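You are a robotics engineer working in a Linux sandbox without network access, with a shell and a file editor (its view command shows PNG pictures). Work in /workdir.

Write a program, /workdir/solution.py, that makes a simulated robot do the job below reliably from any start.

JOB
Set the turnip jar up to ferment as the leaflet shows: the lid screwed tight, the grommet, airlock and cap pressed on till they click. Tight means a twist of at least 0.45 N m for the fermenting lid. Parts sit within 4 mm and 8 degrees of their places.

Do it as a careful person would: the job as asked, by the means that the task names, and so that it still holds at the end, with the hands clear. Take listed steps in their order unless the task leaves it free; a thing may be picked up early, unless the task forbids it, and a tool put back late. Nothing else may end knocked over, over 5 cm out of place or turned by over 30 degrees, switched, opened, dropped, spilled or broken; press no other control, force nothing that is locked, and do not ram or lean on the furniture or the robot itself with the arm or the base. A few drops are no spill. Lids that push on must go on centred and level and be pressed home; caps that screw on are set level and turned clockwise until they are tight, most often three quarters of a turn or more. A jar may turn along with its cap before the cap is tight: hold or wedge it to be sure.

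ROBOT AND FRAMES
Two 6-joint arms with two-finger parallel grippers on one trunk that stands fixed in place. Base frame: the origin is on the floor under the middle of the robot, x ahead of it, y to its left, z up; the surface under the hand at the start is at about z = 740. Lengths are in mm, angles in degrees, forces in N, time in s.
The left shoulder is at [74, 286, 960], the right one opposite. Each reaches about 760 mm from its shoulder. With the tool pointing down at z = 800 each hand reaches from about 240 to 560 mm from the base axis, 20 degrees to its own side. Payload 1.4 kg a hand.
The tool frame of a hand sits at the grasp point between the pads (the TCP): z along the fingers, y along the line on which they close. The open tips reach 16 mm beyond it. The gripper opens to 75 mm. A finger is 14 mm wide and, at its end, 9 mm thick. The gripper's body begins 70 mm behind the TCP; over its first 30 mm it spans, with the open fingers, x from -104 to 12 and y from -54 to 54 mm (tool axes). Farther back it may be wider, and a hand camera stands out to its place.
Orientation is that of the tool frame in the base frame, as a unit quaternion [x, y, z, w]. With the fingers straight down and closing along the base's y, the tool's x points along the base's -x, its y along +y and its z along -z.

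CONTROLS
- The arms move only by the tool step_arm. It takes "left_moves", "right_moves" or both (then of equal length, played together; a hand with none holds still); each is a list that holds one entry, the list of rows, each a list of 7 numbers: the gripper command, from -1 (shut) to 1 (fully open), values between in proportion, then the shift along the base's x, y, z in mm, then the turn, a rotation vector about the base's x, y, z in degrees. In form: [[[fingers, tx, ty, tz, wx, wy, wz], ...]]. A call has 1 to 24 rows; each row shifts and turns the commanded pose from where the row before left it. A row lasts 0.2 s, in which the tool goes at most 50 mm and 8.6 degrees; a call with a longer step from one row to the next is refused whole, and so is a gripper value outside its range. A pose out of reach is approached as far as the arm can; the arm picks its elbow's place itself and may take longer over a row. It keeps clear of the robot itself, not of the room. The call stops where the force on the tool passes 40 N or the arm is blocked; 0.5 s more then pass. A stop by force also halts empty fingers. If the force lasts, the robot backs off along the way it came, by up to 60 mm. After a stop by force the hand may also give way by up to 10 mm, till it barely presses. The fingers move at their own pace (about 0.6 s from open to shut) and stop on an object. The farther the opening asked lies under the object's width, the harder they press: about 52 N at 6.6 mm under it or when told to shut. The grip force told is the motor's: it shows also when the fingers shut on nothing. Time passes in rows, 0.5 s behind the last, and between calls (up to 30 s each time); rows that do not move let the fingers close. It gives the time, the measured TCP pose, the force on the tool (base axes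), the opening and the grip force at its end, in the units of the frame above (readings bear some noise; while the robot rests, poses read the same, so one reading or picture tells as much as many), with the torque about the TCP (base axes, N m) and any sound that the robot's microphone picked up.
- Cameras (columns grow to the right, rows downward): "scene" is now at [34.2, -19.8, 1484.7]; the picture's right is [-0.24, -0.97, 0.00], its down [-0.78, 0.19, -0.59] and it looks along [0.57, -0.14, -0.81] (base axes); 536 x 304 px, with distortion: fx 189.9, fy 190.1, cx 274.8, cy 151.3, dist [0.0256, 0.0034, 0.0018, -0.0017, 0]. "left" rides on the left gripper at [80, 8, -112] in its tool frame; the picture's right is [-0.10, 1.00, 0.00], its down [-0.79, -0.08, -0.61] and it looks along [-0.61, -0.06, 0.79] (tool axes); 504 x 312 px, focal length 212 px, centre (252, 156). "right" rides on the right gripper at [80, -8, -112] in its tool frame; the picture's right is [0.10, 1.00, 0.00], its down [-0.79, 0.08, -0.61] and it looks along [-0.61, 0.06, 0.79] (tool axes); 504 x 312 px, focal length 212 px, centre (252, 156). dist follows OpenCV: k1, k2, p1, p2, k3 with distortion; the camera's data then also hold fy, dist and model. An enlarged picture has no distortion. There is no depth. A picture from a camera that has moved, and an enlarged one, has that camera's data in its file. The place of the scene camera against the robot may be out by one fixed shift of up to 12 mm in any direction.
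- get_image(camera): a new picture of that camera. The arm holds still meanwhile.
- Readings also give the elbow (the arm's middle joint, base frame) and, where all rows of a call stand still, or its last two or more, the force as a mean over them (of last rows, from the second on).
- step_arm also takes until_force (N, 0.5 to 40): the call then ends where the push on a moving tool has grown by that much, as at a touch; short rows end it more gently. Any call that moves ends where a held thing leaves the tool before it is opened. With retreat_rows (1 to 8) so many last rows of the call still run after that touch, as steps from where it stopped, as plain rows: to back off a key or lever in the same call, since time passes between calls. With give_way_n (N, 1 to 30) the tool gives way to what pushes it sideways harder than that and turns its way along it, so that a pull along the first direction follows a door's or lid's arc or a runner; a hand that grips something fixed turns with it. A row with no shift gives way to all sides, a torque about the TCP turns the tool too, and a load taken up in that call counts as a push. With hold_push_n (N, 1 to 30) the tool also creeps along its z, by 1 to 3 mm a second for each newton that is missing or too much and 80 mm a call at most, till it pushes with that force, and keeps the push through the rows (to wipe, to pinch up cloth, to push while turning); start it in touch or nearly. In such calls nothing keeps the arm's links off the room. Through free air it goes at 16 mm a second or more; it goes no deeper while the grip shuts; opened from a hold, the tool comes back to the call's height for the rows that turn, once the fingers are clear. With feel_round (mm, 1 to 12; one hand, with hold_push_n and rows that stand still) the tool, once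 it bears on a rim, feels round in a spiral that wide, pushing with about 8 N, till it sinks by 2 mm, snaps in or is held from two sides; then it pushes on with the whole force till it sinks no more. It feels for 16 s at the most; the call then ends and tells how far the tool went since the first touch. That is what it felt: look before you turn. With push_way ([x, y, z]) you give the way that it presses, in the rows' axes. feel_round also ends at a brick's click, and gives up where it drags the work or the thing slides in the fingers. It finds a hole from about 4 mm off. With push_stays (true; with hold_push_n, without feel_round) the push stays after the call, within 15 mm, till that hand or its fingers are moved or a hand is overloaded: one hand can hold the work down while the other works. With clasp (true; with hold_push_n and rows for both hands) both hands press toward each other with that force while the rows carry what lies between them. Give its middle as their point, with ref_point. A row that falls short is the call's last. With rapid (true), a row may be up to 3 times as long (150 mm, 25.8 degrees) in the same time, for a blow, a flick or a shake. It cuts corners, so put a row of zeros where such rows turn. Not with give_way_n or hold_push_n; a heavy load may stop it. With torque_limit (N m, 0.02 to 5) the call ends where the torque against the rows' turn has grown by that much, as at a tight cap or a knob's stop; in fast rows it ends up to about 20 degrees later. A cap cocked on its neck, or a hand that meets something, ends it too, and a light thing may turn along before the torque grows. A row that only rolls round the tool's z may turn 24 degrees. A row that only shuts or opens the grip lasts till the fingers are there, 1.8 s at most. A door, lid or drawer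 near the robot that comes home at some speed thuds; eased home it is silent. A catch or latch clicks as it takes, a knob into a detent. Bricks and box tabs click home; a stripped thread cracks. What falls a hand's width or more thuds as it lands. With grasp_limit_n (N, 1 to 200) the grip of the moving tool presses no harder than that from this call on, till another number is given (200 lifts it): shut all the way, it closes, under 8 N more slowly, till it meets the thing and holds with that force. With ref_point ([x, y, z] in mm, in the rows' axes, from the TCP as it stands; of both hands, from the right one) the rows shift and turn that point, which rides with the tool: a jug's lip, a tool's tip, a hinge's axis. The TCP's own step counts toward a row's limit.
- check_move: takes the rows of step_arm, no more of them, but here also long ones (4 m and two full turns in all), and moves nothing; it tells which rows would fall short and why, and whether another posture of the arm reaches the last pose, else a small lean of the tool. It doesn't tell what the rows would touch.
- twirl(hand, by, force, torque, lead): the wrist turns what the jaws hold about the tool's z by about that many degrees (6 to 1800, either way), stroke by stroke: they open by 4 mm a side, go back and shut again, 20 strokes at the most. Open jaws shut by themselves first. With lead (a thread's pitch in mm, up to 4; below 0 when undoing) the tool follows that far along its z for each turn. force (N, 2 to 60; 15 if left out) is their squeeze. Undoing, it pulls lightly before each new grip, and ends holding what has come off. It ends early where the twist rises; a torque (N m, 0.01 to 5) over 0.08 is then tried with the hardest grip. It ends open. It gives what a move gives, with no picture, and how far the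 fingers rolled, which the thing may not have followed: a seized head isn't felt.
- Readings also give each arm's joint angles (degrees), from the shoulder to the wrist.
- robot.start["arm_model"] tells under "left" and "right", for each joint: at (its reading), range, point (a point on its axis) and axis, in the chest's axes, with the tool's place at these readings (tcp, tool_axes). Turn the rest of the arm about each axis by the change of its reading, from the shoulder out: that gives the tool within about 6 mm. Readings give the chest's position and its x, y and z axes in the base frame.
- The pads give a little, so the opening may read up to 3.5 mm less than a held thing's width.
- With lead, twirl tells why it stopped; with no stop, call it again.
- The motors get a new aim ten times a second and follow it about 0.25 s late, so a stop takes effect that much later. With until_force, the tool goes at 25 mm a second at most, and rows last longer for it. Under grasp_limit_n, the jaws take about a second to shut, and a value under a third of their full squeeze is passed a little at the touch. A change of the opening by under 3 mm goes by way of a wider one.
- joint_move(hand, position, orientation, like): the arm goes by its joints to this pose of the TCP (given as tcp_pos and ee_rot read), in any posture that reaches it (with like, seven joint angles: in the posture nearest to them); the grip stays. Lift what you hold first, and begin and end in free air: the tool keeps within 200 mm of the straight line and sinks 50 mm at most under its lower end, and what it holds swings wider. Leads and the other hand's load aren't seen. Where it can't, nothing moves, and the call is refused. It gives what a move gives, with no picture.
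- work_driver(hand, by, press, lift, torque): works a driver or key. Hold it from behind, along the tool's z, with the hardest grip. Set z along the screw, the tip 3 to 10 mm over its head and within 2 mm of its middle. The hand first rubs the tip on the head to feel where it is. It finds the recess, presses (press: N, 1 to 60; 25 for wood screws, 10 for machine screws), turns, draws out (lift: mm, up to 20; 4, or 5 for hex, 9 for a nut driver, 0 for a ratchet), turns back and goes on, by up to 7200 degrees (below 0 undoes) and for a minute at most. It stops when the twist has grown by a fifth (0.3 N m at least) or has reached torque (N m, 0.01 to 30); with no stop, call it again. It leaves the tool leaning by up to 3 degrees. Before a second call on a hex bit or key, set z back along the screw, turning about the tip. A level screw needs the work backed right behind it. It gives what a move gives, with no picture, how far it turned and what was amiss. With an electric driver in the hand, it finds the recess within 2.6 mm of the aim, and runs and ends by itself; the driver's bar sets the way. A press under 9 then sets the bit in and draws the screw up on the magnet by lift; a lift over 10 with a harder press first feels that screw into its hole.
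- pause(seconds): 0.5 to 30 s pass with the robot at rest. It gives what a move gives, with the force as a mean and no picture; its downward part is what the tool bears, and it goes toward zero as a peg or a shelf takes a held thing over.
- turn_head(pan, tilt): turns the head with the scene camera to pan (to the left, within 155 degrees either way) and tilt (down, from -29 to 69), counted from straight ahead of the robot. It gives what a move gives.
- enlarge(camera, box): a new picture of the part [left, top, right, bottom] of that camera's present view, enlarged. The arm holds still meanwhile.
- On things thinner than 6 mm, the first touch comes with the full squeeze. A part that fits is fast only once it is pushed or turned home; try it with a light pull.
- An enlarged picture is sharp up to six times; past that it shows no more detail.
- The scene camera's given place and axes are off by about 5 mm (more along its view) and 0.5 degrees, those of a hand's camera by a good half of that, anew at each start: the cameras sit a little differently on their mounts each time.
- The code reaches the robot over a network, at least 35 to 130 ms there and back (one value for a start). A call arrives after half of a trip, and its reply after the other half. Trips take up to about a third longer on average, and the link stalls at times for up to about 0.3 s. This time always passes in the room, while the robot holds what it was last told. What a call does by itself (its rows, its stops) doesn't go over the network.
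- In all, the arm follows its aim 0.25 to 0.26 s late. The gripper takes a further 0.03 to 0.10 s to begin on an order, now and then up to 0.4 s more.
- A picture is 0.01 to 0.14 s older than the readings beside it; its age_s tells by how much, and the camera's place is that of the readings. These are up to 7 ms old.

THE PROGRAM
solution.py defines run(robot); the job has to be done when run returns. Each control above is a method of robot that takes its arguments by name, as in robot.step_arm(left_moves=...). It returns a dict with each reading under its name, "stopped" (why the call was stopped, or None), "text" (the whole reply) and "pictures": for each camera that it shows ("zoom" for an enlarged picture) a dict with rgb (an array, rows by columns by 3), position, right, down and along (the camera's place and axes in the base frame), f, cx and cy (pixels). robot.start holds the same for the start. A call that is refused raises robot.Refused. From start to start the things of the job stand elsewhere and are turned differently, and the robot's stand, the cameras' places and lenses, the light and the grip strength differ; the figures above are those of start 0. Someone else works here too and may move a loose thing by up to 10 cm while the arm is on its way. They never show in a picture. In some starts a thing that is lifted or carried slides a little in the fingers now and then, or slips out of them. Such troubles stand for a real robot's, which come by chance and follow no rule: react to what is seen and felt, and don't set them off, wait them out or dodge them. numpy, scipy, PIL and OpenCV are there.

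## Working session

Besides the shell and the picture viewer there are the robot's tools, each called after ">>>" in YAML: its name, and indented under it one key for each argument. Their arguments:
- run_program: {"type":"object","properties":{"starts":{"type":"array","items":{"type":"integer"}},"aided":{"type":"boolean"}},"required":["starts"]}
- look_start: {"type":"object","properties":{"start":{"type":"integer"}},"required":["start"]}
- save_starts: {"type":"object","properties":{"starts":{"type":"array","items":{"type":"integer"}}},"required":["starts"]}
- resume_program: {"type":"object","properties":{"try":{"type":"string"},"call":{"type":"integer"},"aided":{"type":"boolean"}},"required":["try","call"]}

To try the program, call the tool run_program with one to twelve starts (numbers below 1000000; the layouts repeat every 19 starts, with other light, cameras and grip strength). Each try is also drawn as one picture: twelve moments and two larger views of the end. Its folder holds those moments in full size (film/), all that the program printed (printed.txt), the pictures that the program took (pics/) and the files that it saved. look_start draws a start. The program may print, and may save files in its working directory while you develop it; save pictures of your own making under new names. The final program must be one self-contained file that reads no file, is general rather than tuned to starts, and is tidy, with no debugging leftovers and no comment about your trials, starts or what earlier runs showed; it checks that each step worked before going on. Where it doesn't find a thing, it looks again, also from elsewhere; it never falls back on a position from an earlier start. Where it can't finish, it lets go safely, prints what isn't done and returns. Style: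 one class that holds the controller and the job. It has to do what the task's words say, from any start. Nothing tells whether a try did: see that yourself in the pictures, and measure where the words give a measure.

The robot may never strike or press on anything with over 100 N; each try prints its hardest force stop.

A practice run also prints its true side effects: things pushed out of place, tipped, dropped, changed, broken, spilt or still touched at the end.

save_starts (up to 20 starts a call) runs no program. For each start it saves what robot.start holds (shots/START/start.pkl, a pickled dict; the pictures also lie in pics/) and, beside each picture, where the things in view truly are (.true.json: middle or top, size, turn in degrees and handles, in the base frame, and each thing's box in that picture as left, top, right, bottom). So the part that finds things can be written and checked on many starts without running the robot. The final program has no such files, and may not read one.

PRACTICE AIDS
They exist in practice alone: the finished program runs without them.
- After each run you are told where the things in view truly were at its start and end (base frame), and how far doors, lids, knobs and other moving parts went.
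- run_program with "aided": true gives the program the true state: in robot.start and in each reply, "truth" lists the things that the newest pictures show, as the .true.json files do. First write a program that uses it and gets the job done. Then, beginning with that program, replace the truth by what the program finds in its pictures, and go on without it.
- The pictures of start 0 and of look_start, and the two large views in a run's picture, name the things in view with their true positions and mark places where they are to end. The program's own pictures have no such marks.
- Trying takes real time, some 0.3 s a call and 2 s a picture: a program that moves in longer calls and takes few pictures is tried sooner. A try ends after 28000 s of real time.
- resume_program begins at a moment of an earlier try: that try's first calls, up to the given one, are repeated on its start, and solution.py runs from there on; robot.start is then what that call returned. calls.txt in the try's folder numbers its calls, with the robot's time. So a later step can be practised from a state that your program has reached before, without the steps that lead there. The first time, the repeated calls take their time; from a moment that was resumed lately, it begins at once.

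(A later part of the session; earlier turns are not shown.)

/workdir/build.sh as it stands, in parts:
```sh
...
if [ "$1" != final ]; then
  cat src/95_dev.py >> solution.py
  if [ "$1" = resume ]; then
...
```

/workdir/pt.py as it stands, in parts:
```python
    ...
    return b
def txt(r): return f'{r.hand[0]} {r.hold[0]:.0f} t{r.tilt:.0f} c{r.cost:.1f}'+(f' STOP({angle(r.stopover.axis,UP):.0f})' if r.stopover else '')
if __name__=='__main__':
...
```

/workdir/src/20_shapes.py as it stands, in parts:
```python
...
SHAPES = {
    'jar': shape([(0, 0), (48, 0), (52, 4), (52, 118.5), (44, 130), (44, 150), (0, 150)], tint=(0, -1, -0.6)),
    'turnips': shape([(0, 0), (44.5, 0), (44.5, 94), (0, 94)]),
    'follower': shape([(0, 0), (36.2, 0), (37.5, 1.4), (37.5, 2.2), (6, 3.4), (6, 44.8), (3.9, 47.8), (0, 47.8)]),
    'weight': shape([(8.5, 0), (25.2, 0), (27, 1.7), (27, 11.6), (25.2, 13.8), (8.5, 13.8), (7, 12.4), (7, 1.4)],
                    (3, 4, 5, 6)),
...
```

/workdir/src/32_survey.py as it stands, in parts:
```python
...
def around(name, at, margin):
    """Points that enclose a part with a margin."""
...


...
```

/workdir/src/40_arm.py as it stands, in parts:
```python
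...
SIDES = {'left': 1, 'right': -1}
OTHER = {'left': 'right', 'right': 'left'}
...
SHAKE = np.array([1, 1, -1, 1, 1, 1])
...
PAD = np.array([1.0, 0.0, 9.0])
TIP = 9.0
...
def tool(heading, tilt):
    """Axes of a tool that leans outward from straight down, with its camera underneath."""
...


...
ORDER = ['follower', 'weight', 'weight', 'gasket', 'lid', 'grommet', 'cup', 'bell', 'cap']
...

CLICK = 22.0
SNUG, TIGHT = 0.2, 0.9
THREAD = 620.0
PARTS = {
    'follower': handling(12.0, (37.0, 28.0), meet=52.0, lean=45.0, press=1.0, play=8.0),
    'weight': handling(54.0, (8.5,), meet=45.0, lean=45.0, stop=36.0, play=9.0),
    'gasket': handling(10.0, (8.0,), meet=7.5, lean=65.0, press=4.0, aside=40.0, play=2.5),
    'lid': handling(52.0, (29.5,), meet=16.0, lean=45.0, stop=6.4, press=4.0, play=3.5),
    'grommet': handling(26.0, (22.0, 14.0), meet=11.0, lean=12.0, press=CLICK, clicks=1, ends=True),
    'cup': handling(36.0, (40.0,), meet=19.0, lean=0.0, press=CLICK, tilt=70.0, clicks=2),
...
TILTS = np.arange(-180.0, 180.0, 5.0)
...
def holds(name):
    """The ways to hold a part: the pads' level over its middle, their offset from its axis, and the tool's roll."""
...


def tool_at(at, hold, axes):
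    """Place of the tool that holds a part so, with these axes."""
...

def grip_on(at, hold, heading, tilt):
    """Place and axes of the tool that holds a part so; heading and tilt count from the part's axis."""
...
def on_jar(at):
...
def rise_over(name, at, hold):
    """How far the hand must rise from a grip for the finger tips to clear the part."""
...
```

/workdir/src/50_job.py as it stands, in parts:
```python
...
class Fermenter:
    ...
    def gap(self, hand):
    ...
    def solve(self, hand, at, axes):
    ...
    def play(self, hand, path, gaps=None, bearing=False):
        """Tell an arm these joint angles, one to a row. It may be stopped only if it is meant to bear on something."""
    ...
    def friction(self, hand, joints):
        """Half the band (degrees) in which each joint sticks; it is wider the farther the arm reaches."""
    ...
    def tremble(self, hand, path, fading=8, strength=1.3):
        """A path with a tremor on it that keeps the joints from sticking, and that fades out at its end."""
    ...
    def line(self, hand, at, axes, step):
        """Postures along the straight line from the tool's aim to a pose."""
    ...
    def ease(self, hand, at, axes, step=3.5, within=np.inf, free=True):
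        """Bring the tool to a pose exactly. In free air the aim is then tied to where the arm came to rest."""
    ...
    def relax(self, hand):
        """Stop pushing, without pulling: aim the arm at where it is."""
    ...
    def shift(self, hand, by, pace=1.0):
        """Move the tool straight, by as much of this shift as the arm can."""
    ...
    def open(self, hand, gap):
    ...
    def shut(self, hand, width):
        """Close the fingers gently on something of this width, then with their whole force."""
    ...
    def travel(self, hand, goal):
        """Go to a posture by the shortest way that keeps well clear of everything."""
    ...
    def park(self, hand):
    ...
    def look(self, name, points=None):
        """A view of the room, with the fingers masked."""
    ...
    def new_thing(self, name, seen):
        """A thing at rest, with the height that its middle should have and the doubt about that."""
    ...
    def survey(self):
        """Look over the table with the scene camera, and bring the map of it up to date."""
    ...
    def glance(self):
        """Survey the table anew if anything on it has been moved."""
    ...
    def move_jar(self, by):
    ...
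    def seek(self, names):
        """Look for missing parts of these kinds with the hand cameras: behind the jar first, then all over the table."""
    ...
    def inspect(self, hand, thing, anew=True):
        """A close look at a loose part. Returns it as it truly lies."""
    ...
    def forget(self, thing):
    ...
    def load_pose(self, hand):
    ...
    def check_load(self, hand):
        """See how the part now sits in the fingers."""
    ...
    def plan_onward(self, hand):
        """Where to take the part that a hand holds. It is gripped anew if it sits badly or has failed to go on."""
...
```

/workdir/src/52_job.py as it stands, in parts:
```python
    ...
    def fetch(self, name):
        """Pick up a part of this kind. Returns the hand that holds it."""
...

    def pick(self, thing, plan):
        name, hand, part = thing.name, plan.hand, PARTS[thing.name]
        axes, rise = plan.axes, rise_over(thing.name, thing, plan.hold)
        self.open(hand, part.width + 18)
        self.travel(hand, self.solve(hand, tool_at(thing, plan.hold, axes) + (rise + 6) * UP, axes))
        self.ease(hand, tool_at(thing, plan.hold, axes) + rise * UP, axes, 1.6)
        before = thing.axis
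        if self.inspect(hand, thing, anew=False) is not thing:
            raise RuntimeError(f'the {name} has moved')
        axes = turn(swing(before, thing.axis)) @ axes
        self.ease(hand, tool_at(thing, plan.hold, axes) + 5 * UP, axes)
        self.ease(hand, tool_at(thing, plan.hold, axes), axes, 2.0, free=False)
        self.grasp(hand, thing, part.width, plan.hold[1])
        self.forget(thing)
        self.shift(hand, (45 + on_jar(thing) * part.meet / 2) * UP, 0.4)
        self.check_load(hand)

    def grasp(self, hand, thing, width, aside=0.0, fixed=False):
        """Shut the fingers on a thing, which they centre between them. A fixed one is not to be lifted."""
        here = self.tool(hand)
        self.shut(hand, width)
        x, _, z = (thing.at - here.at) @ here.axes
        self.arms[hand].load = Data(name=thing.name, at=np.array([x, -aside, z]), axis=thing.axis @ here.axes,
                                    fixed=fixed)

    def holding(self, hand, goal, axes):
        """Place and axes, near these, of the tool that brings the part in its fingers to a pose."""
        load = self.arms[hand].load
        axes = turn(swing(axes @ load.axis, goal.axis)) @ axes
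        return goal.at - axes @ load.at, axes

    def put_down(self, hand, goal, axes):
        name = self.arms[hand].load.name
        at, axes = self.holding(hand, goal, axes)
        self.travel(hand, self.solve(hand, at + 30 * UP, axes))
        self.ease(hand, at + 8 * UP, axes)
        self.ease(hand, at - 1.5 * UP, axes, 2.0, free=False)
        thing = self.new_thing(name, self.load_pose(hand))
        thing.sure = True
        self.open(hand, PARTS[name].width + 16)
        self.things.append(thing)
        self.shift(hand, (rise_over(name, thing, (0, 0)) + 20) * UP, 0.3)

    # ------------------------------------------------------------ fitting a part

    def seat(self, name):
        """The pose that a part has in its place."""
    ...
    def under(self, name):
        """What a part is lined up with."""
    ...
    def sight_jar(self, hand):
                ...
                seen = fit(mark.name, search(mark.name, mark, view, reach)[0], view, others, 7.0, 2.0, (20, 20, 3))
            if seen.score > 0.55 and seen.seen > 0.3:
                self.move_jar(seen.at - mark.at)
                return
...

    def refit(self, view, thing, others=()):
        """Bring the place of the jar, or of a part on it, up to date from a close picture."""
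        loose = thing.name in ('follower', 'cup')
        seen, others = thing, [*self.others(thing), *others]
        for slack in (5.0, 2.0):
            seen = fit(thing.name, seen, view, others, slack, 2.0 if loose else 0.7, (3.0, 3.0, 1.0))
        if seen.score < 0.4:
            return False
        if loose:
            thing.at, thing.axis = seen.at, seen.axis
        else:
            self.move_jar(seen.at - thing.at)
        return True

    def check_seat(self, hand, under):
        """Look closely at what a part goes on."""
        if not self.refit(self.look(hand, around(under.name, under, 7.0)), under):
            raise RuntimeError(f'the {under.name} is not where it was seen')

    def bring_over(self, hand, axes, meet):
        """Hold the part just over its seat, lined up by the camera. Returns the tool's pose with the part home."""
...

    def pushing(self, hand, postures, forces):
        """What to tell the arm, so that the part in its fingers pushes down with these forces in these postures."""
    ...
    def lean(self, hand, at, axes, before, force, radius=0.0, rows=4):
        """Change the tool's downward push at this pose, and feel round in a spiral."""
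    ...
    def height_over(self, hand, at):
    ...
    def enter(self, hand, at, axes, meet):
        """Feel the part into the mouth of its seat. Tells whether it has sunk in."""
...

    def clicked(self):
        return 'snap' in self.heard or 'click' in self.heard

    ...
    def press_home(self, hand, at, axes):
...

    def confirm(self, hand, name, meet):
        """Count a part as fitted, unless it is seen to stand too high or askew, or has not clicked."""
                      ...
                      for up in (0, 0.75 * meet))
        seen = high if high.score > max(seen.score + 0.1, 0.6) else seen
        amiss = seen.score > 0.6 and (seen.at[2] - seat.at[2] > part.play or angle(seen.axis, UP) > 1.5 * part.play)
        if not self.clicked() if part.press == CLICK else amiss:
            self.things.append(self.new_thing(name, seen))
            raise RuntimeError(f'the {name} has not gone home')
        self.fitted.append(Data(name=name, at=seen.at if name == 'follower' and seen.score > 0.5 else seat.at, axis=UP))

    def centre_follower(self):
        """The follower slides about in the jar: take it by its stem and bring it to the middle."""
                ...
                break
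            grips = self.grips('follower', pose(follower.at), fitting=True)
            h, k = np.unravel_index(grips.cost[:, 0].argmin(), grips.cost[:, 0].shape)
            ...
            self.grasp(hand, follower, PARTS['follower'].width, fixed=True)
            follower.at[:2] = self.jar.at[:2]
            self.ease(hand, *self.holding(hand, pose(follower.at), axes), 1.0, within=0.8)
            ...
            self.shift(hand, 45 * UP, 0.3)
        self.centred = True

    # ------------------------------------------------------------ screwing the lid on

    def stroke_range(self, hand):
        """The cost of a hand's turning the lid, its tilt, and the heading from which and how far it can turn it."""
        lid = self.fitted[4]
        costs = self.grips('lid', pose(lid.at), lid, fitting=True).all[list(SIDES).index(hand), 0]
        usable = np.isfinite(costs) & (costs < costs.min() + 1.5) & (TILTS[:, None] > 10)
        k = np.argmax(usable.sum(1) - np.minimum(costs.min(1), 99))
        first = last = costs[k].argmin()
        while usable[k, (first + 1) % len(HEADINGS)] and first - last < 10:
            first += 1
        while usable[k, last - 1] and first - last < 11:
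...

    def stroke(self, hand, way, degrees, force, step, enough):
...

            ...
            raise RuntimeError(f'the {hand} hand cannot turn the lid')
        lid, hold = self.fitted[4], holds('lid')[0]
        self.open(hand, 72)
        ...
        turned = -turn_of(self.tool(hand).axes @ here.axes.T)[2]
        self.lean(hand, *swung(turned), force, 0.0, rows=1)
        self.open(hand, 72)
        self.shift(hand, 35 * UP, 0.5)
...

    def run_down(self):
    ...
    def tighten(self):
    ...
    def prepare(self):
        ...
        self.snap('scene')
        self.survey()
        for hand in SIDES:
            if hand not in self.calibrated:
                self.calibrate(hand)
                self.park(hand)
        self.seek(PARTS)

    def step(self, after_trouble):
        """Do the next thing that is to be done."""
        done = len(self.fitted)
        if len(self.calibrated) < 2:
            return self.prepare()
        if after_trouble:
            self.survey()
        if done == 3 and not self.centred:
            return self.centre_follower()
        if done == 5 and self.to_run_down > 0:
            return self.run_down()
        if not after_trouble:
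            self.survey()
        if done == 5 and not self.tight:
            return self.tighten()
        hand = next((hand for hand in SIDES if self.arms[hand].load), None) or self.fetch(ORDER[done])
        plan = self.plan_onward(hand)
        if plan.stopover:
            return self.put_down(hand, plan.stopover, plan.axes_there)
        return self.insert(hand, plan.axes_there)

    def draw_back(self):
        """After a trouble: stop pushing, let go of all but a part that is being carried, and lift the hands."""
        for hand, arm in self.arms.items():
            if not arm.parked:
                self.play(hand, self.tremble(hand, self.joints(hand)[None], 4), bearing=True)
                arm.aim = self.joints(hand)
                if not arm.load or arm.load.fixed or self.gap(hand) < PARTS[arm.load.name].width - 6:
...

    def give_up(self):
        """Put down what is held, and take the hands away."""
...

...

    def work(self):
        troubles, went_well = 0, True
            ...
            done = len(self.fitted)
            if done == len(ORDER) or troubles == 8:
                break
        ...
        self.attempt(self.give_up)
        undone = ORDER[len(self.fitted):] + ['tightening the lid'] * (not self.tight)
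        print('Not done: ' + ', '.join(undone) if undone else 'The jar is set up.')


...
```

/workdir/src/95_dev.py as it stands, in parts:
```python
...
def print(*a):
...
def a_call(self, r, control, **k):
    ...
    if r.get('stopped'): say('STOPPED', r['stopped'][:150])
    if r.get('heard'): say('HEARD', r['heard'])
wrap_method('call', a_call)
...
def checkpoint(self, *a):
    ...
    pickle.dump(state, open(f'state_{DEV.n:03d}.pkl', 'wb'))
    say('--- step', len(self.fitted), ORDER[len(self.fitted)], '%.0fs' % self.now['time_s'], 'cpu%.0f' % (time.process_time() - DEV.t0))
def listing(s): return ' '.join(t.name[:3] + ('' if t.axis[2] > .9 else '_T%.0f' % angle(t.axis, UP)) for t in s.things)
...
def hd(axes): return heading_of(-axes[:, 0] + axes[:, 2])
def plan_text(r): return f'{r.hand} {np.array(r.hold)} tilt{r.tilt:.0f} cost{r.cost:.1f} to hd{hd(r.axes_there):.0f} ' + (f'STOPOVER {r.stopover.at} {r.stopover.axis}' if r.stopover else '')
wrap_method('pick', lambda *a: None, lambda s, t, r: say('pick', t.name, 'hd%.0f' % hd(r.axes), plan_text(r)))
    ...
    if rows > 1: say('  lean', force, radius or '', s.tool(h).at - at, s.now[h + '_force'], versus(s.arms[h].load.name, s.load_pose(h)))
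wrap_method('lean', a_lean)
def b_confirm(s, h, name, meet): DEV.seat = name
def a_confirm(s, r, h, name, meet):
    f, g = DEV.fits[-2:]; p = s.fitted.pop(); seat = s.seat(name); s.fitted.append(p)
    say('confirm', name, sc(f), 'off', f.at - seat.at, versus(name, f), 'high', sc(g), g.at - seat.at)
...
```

```bash
cd /workdir && cp src/52_job.py tmp/52_job_old.py && python - <<'P'
import re
p='src/52_job.py'; s=open(p).read()
def sub(a,b,cnt=1):
    global s
    assert s.count(a)>=1,(a,s.count(a))
    s=s.replace(a,b) if cnt==0 else s.replace(a,b,cnt)
def block(start,end,new):
    global s
    i=s.index(start); j=s.index(end,i)
    s=s[:i]+new+s[j:]

block("    def pick(self, thing, plan):","    def holding(", '''    def pick(self, thing, plan):
        name, hand, hold, axes = thing.name, plan.hand, plan.hold, plan.axes
        rise, before = rise_over(name, thing, hold), thing.axis
        self.tried.append(Data(hand=hand, at=thing.at, axes=axes))
        self.open(hand, hold.width + 18)
        self.travel(hand, self.solve(hand, tool_at(thing, hold, axes) + (rise + 6) * UP, axes))
        self.ease(hand, tool_at(thing, hold, axes) + rise * UP, axes, 1.6)
        if self.inspect(hand, thing, anew=False) is not thing:
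            raise RuntimeError(f'the {name} has moved')
        axes = turn(swing(before, thing.axis)) @ axes
        self.grasp(hand, thing, hold, axes)
        self.forget(thing)
        self.tried.pop()
        self.shift(hand, (45 + on_jar(thing) * PARTS[name].meet / 2) * UP, 0.4)
        self.check_load(hand)

    def grasp(self, hand, thing, hold, axes, fixed=False):
        """Lower the fingers around a thing and shut them, which centres it. A fixed one is not to be lifted."""
        at = tool_at(thing, hold, axes)
        if not fixed:
            self.ease(hand, at + 5 * UP, axes)
        self.ease(hand, at, axes, 2.0, free=False)
        if self.height_over(hand, at) > 5.5:
            raise RuntimeError(f'the fingers do not get down to the {thing.name}')
        here = self.tool(hand)
        self.shut(hand, hold.width)
        x, _, z = (thing.at - here.at) @ here.axes
        self.arms[hand].load = Data(name=thing.name, at=np.array([x, -hold.aside, z]), axis=thing.axis @ here.axes,
                                    hold=hold, fixed=fixed, tries=0)

    def take_hold(self, hand, part, hold, heading, tilt):
        """Grip a part that is in its place on the jar. Returns the tool's axes."""
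        at, axes = grip_on(pose(part.at), hold, heading, tilt)
        rise = rise_over(part.name, part, hold) - 4
        self.open(hand, hold.width + 20)
        self.travel(hand, self.solve(hand, at + (rise + 14) * UP, axes))
        self.ease(hand, at + rise * UP, axes, 2.0)
        self.check_seat(hand, part)
        self.grasp(hand, Data(name=part.name, at=part.at, axis=UP), hold, axes, fixed=True)
        return axes

    def easiest_grip(self, part):
        """The hand, heading and tilt with which a part in its place is best gripped."""
        grips = self.grips(part.name, pose(part.at), part, fitting=True)
        h, k = np.unravel_index(grips.cost[:, 0].argmin(), grips.cost[:, 0].shape)
        self.park(OTHER[list(SIDES)[h]])
        return list(SIDES)[h], grips.heading[h, 0, k], TILTS[k]

''')
block("    def put_down(","    # ------------------------------------------------------------ fitting a part",'''    def put_down(self, hand, goal, axes):
        load = self.arms[hand].load
        at, axes = self.holding(hand, goal, axes)
        self.travel(hand, self.solve(hand, at + 30 * UP, axes))
        self.check_load(hand)
        at, axes = self.holding(hand, goal, axes)
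        self.ease(hand, at + 8 * UP, axes)
        self.ease(hand, at - 1.5 * UP, axes, 2.0, free=False)
        thing = self.new_thing(load.name, self.load_pose(hand))
        thing.sure = True
        self.open(hand, load.hold.width + 16)
        self.things.append(thing)
        self.shift(hand, (rise_over(load.name, thing, load.hold) + 20) * UP, 0.3)

''')
sub("if seen.score > 0.55 and seen.seen > 0.3:\n                self.move_jar","if seen.score > 0.58 and seen.seen > 0.25:\n                self.move_jar")
block("    def refit(","    def bring_over(",'''    def refit(self, view, thing, others=()):
        """Bring the place of the jar, or of a part on it, up to date. Tells whether the picture agrees with it."""
        loose = thing.name in ('follower', 'cup', 'cap')
        seen, others = thing, [*self.others(thing), *others]
        for slack in (6.0, 2.0):
            seen = fit(thing.name, seen, view, others, slack, 2.0 if loose else 0.7, (4.0, 4.0, 1.0))
        if seen.seen < 0.15 or seen.score < 0.45:
            return seen.seen < 0.15
        if loose:
            thing.at, thing.axis = seen.at, seen.axis
        else:
            self.move_jar(seen.at - thing.at)
        return True

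    def check_seat(self, hand, under):
        """Look closely at the jar, or at a part on it."""
        if not self.refit(self.look(hand, around(under.name, under, 8.0)), under):
            raise RuntimeError(f'the {under.name} is not where it was seen')

''')
block("    def clicked(self):","    def confirm(",'''    def press_home(self, hand, at, axes, clicks):
        """Press the part down ever harder, till so many joints have clicked. A tremor would undo them again."""
        posture, snaps = self.solve(hand, at, axes), self.snaps
        for force in FORCES:
            path = self.pushing(hand, [posture] * 4, [force] * 4)
            self.play(hand, path + np.outer([0.5, -0.5, -0.5, 0], SHAKE * self.friction(hand, posture)), bearing=True)
            if self.clicks >= clicks:
                break
        self.relax(hand)
        return self.snaps > snaps

    def insert(self, hand, axes):
        """Put the part that a hand holds in its place, let go of it, and see that it sits there."""
        load = self.arms[hand].load
        name, part, snaps = load.name, PARTS[load.name], self.snaps
        lower = 14 * (len(self.fitted) - 1) if name == 'weight' else 0
        meet, stop = part.meet - lower, part.stop - lower
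        load.tries += 1
        self.tried.append(Data(hand=hand, at=self.seat(name).at + part.stop * UP, axes=axes))
        at, axes = self.bring_over(hand, axes, meet)
        if name == 'bell':
            stop = max(stop, self.fitted[6].at[2] + SHAPES['cup'].height / 2 + TIP + 5 - (at + axes @ PAD)[2])
            self.ease(hand, at + (meet + 4) * UP, axes, 2.0, within=1.5)
        elif not self.enter(hand, at, axes, meet) and name != 'gasket':
            raise RuntimeError(f'the {name} does not go in')
        load.fixed = True
        if name == 'weight':
            at[:2] += (self.jar.at - self.seat(name).at)[:2]
        if part.clicks:
            if self.height_over(hand, at) > 7:
                self.play(hand, self.tremble(hand, self.line(hand, at + 5 * UP, axes, 1.5), 3, 1.1))
            self.press_home(hand, at, axes, part.clicks)
        elif part.press:
            self.play(hand, self.tremble(hand, self.line(hand, at + stop * UP, axes, 2.5), 5))
            self.lean(hand, at + stop * UP, axes, 0.0, part.press)
            self.relax(hand)
        else:
            self.ease(hand, at + stop * UP, axes, 2.5, within=1.2)
        self.open(hand, load.hold.width + (3.5 if name == 'weight' else 14))
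        if name == 'weight':
            self.open(hand, load.hold.width - 18)
        self.shift(hand, (meet - stop + 35) * UP, 0.3)
        self.confirm(hand, name, meet, self.snaps > snaps)

''')
sub("def confirm(self, hand, name, meet):","def confirm(self, hand, name, meet, clicked):")
sub("max(seen.score + 0.1, 0.6)","max(seen.score + 0.1, 0.65)")
sub("amiss = seen.score > 0.6 and","amiss = seen.score > 0.65 and")
sub("if not self.clicked() if part.press == CLICK else amiss:","if not clicked if part.clicks else amiss:")
sub("else seat.at, axis=UP))\n","else seat.at, axis=UP))\n        self.tried = []\n")
block("            grips = self.grips('follower', pose(follower.at), fitting=True)","            follower.at[:2] = self.jar.at[:2]",'''            hand, heading, tilt = self.easiest_grip(follower)
            axes = self.take_hold(hand, follower, Data(level=21.0, aside=0.0, roll=0.0, width=12.0), heading, tilt)
''')
sub('''        self.centred = True
''','''        self.centred = True

    def press_again(self):
        """Press on the cap once more, for a joint under it that has sprung open."""
        cap = self.fitted[8]
        hand, heading, tilt = self.easiest_grip(cap)
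        axes = self.take_hold(hand, cap, holds('cap')[0], heading, tilt)
        clicked = self.press_home(hand, *self.holding(hand, pose(cap.at), axes), PARTS['cap'].clicks)
        self.open(hand, PARTS['cap'].width + 14)
        self.shift(hand, 40 * UP, 0.3)
        if not clicked:
            raise RuntimeError('nothing has clicked')
''')
block("        lid, hold = self.fitted[4], holds('lid')[0]","        here = self.tool(hand)\n        swung",'''        lid = self.fitted[4]
        self.take_hold(hand, lid, holds('lid')[0], way.first, way.tilt)
''')
sub('''        self.lean(hand, *swung(turned), force, 0.0, rows=1)
''','''        lid.at[2] = max(lid.at[2] - PITCH * turned / 360, self.seat('lid').at[2])
        self.lean(hand, *swung(turned), force, 0.0, rows=1)
''')
block("        self.seek(PARTS)\n","    def give_up(",'''        self.survey()
        self.seek(PARTS)

    def step(self, after_trouble):
        """Do the next thing that is to be done."""
        done = len(self.fitted)
        if len(self.calibrated) < 2:
            return self.prepare()
        if after_trouble or (done == 5 and self.to_run_down <= 0 and not self.tight):
            self.survey()
        if done == 3 and not self.centred:
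            return self.centre_follower()
        if done == 5 and not self.tight:
            return self.run_down() if self.to_run_down > 0 else self.tighten()
        if done == len(ORDER):
            return self.press_again()
        if not after_trouble:
            self.glance()
        hand = next((hand for hand in SIDES if self.arms[hand].load), None) or self.fetch(ORDER[done])
        plan = self.plan_onward(hand)
        if plan.stopover:
            return self.put_down(hand, plan.stopover, plan.axes_there)
        return self.insert(hand, plan.axes_there)

    def draw_back(self):
        """After a trouble: stop pushing, let go of all but a part that is being carried, and lift the hands."""
        for hand, arm in self.arms.items():
            if not arm.parked:
                self.relax(hand)
                if not arm.load or arm.load.fixed or self.gap(hand) < arm.load.hold.width - 6:
                    self.open(hand, max(arm.gap, self.gap(hand) + (3.5 if 52 < self.gap(hand) < 56 else 14)))
                self.shift(hand, 50 * UP, 0.3)

''')
sub("if done == len(ORDER) or troubles == 8:","if not self.undone() or troubles == 8:")
sub('''        undone = ORDER[len(self.fitted):] + ['tightening the lid'] * (not self.tight)
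        print('Not done: ' + ', '.join(undone) if undone else 'The jar is set up.')''','''        print('Not done: ' + ', '.join(self.undone()) if self.undone() else 'The jar is set up.')''')
sub('''    def work(self):''','''    def undone(self):
        return (ORDER[len(self.fitted):] + ['tightening the lid'] * (not self.tight)
                + ['pressing the airlock home'] * (self.clicks < PARTS['cap'].clicks))

    def work(self):''')
open(p,'w').write(s)

p='src/40_arm.py'; s=open(p).read()
sub("CLICK = 22.0\n","FORCES = (2.0, 4.0, 6.0, 8.0, 10.0, 12.0, 15.0, 18.0, 22.0)\n")
sub("THREAD = 620.0","THREAD, PITCH = 620.0, 3.0")
sub(" press=CLICK,","",0)
open(p,'w').write(s)

p='src/95_dev.py'; s=open(p).read()
sub("{np.array(r.hold)}","L{r.hold.level:.0f} a{r.hold.aside:.0f} r{r.hold.roll:.0f}")
sub("ORDER[len(self.fitted)], '%.0fs'","(ORDER + ['end'])[len(self.fitted)], '%.0fs'")
sub("def a_confirm(s, r, h, name, meet):","def a_confirm(s, r, h, name, meet, clicked):")
sub("wrap_method('lean', a_lean)","""wrap_method('lean', a_lean)
def stackz(s): return [(short(x)[:3], x['centre'][2], x['tilt']) for x in s.now.get('truth') or [] if short(x) in ('grommet', 'cup', 'cap') and x['centre'][2] > 880]
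wrap_method('press_home', lambda s, r, h, at, axes, c: say('press_home', r, s.tool(h).at - at, 'clicks', s.clicks, stackz(s)))
wrap_method('grasp', lambda s, r, h, t, hold, axes, **k: say('grasp', t.name, 'gap', s.gap(h), (s.tool(h).at - tool_at(t, hold, axes)), s.now[h + '_force']))""")
sub("if r.get('heard'): say('HEARD', r['heard'])","if r.get('heard'): say('HEARD', r['heard'], r.get('left_force' if 'left_moves' in k else 'right_force'))")
open(p,'w').write(s)
p='pt.py'; s=open(p).read()
sub("{r.hold[0]:.0f}","{r.hold.level:.0f}{\"E\" if r.hold.roll else \"\"}")
open(p,'w').write(s)
P
grep -n "CLICK" src/*.py; ./build.sh; time python pt.py 0,1,2,3,4,5,6,7,8,9 > tmp/pt_a.txt 2>&1 & cd /workdir; python pt.py 10,11,12,13,14,15,16,17,18 > tmp/pt_b.txt 2>&1; wait; cat tmp/pt_a.txt tmp/pt_b.txt
```

```text
2235 solution.py
0 [549.5  17. ]  | HOLD r by0 c0.5 span100
1 [500.6  71.5]  | HOLD r by0 c0.6 span110
2 [469.4   6.8]  | HOLD l by0 c0.5 span110
3 [478.7  27. ]  | HOLD r by90 c4.0 span110
4 [561.2 -73.4]  | HOLD r by140 c4.8 span70 | bel r 13 t60 c3.8
5 [338.7  98.6]  | HOLD r by0 c0.6 span110
6 [410.4  10.8]  | HOLD l by0 c0.5 span110
7 [505.6  51.7]  | HOLD l by0 c0.1 span100
8 [618.5  12. ]  | HOLD l by0 c0.5 span60 | cap r 2 t50 c3.3
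9 [433.4  16.5]  | wei l 2 t-5 c3.7 | HOLD l by0 c0.7 span110 | gro r 3 t-140 c25.0 STOP(180) | bel l 13 t55 c4.5
10 [428.5 -82.8]  | HOLD r by120 c4.3 span110
11 [454.8  89.7]  | wei l 2 t-10 c3.6 | HOLD r by80 c3.8 span110
12 [475.9 -40. ]  | HOLD l by0 c1.4 span110
13 [486.    8.5]  | HOLD l by0 c0.7 span110
14 [467.4  91.3]  | HOLD r by80 c3.7 span110 | bel r 13 t60 c4.1
15 [ 427.6 -144.2]  | HOLD l by0 c0.5 span110
16 [500.2  -9.2]  | HOLD r by0 c0.0 span110
17 [439.6 -75.8]  | HOLD l by0 c1.1 span110 | bel r 0E t-90 c14.1 STOP(90)
18 [409.5 -28. ]  | HOLD r by110 c4.2 span110 | gro r 11 t-10 c6.9 | cap r 2 t-10 c5.7
real	0m34.857s
user	0m27.685s
sys	0m1.121s
```

>>> run_program:
  starts: [6,13,7,11]
  aided: true

```text
start 6: the program ran to its end; ended at 1581 s after 892 calls; force stops 0; side effects: none; picture: runs/024_start6/film.png
truly, at the start (base frame, mm): turnip jar middle [407.0, 32.0, 815.0], turned -81.0 degrees; pickle follower middle [366.0, 247.0, 772.0], turned -155.0 degrees; stoneware weight middle [507.0, 360.0, 755.0], turned -103.0 degrees; stoneware weight middle [309.0, 343.0, 747.0], turned 90.0 degrees; jar gasket middle [548.0, 224.0, 761.0], turned -88.0 degrees; airlock bell middle [319.0, -250.0, 757.0], turned 129.0 degrees; fermenting lid middle [567.0, -146.0, 766.0], turned -5.0 degrees; lid grommet middle [381.0, -104.0, 758.0], turned -91.0 degrees; airlock cup middle [607.0, -283.0, 782.0], turned -83.0 degrees; airlock cap middle [448.0, -335.0, 752.0], turned -151.0 degrees; white fermenting board middle [491.0, 277.0, 748.0], turned -88.0 degrees; grey fermenting board middle [482.0, -197.0, 754.0], turned -87.0 degrees
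truly, at the end (base frame, mm): turnip jar middle [411.0, 30.0, 815.0], turned -80.0 degrees; pickle follower middle [412.0, 7.0, 862.0], turned 175.0 degrees; stoneware weight middle [412.0, 6.0, 863.0], turned -153.0 degrees; jar gasket middle [414.0, 10.0, 888.0], turned -112.0 degrees; airlock bell middle [416.0, 11.0, 951.0], turned 138.0 degrees; fermenting lid middle [414.0, 9.0, 895.0], turned -160.0 degrees; airlock cup middle [414.0, 9.0, 940.0], turned -42.0 degrees; airlock cap middle [414.0, 9.0, 972.0], turned -29.0 degrees; white fermenting board middle [491.0, 277.0, 748.0], turned -88.0 degrees
567:nothing has clicked | 615:nothing has clicked | 645:nothing has clicked | 675:nothing has clicked | 705:nothing has clicked | 735:nothing has clicked | 783:nothing has clicked | 885:nothing has clicked | 892:Not done: pressing airlock home

start 13: the program ran to its end; ended at 1799 s after 977 calls; force stops 1, the hardest at 40 N; side effects: none; picture: runs/024_start13/film.png
truly, at the start (base frame, mm): turnip jar middle [486.0, 30.0, 815.0], turned -90.0 degrees; pickle follower middle [359.0, 215.0, 772.0], turned -171.0 degrees; stoneware weight middle [351.0, 417.0, 747.0], turned -72.0 degrees; stoneware weight middle [506.0, 366.0, 755.0], turned 39.0 degrees; jar gasket middle [520.0, 238.0, 761.0], turned -81.0 degrees; airlock bell middle [376.0, -191.0, 765.0], turned -5.0 degrees; fermenting lid middle [360.0, 64.0, 758.0], turned -83.0 degrees; lid grommet middle [313.0, -129.0, 750.0], turned -15.0 degrees; airlock cup middle [562.0, -337.0, 774.0], turned 134.0 degrees; white fermenting board middle [458.0, 284.0, 748.0], turned -81.0 degrees; grey fermenting board middle [476.0, -205.0, 754.0], turned -90.0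 degrees
truly, at the end (base frame, mm): turnip jar middle [488.0, 28.0, 815.0], turned -96.0 degrees; pickle follower middle [484.0, 5.0, 862.0], turned 173.0 degrees; stoneware weight middle [484.0, 4.0, 863.0], turned 164.0 degrees; stoneware weight middle [484.0, 4.0, 849.0], turned -7.0 degrees; jar gasket middle [485.0, 7.0, 888.0], turned -120.0 degrees; airlock bell middle [485.0, 5.0, 951.0], turned 10.0 degrees; fermenting lid middle [485.0, 7.0, 895.0], turned 95.0 degrees; lid grommet middle [485.0, 7.0, 914.0], turned 15.0 degrees; airlock cup middle [485.0, 7.0, 940.0], turned -175.0 degrees; airlock cap middle [485.0, 7.0, 972.0], turned 33.0 degrees; white fermenting board middle [458.0, 284.0, 748.0], turned -81.0 degrees; grey fermenting board middle [476.0, -207.0, 754.0], turned -89.0 degrees
512:right arm stopped: stopped in row 6 (right hand): force on t | 616:nothing has clicked | 682:nothing has clicked | 748:nothing has clicked | 778:nothing has clicked | 862:nothing has clicked | 892:nothing has clicked | 940:nothing has clicked | 970:nothing has clicked | 977:Not done: pressing airlock home

start 7: the program ran to its end; ended at 1125 s after 606 calls; force stops 1, the hardest at 40 N; side effects: none; picture: runs/024_start7/film.png
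truly, at the start (base frame, mm): turnip jar middle [485.0, 58.0, 815.0], turned -17.0 degrees; pickle follower middle [471.0, 408.0, 769.0], turned -40.0 degrees; stoneware weight middle [282.0, 62.0, 747.0], turned -169.0 degrees; stoneware weight middle [277.0, 317.0, 752.0], turned -115.0 degrees; jar gasket middle [481.0, 210.0, 761.0], turned -90.0 degrees; airlock bell middle [458.0, -120.0, 765.0], turned -76.0 degrees; fermenting lid middle [541.0, -305.0, 764.0], turned -122.0 degrees; lid grommet middle [420.0, -209.0, 758.0], turned -81.0 degrees; airlock cup middle [349.0, -175.0, 782.0], turned -163.0 degrees; airlock cap middle [427.0, -367.0, 747.0], turned 173.0 degrees; grey fermenting board middle [429.0, -195.0, 754.0], turned -86.0 degrees; white fermenting board middle [426.0, 265.0, 748.0], turned -90.0 degrees
truly, at the end (base frame, mm): turnip jar middle [538.0, 30.0, 815.0], turned -68.0 degrees; pickle follower middle [548.0, 6.0, 862.0], turned -151.0 degrees; stoneware weight middle [548.0, 7.0, 849.0], turned 125.0 degrees; stoneware weight middle [548.0, 5.0, 863.0], turned 165.0 degrees; jar gasket middle [546.0, 11.0, 888.0], turned -148.0 degrees; airlock bell middle [458.0, -120.0, 765.0], turned -76.0 degrees; fermenting lid middle [546.0, 11.0, 895.0], turned 46.0 degrees; lid grommet middle [420.0, -209.0, 758.0], turned -81.0 degrees; airlock cup middle [349.0, -175.0, 782.0], turned -163.0 degrees; airlock cap middle [427.0, -367.0, 747.0], turned 173.0 degrees; white fermenting board middle [426.0, 265.0, 748.0], turned -90.0 degrees; grey fermenting board middle [429.0, -195.0, 754.0], turned -86.0 degrees
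wn to lid | 422:fingers do not get down to lid | 448:fingers do not get down to lid | 474:fingers do not get down to lid | 500:fingers do not get down to lid | 502:left arm stopped: stopped in row 1 (left hand): force on too | 522:fingers do not get down to lid | 548:fingers do not get down to lid | 593:lid is not where it was seen | 606:Not done: grommet, cup, bell, cap, tightening lid, pressing

start 11: the program ran to its end; ended at 1951 s after 1048 calls; force stops 0; side effects: none; picture: runs/024_start11/film.png
truly, at the start (base frame, mm): turnip jar middle [476.0, 86.0, 815.0], turned 170.0 degrees; pickle follower middle [272.0, 385.0, 769.0], turned 165.0 degrees; stoneware weight middle [261.0, 240.0, 747.0], turned 174.0 degrees; stoneware weight middle [298.0, 100.0, 747.0], turned 119.0 degrees; jar gasket middle [481.0, 260.0, 761.0], turned -90.0 degrees; airlock bell middle [376.0, -305.0, 757.0], turned 89.0 degrees; fermenting lid middle [483.0, -71.0, 766.0], turned -158.0 degrees; lid grommet middle [371.0, -17.0, 750.0], turned -150.0 degrees; airlock cup middle [299.0, -262.0, 782.0], turned 112.0 degrees; airlock cap middle [528.0, -274.0, 755.0], turned -73.0 degrees; white fermenting board middle [426.0, 315.0, 748.0], turned -90.0 degrees; grey fermenting board middle [426.0, -155.0, 754.0], turned -90.0 degrees; fermenting leaflet middle [671.0, -21.0, 873.0], turned -90.0 degrees
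truly, at the end (base frame, mm): turnip jar middle [442.0, 72.0, 815.0], turned 56.0 degrees; pickle follower middle [453.0, 90.0, 862.0], turned -48.0 degrees; jar gasket middle [454.0, 89.0, 888.0], turned 144.0 degrees; airlock bell middle [455.0, 88.0, 951.0], turned 140.0 degrees; fermenting lid middle [454.0, 90.0, 895.0], turned -87.0 degrees; lid grommet middle [454.0, 90.0, 914.0], turned -150.0 degrees; airlock cup middle [454.0, 90.0, 940.0], turned 111.0 degrees; airlock cap middle [454.0, 90.0, 972.0], turned -114.0 degrees; white fermenting board middle [426.0, 315.0, 748.0], turned -90.0 degrees; grey fermenting board middle [426.0, -155.0, 754.0], turned -90.0 degrees
203:gasket has not gone home | 399:fingers do not get down to lid | 668:nothing has clicked | 735:nothing has clicked | 765:nothing has clicked | 795:nothing has clicked | 861:nothing has clicked | 909:nothing has clicked | 975:nothing has clicked | 1041:nothing has clicked | 1048:Not done: pressing airlock home
```

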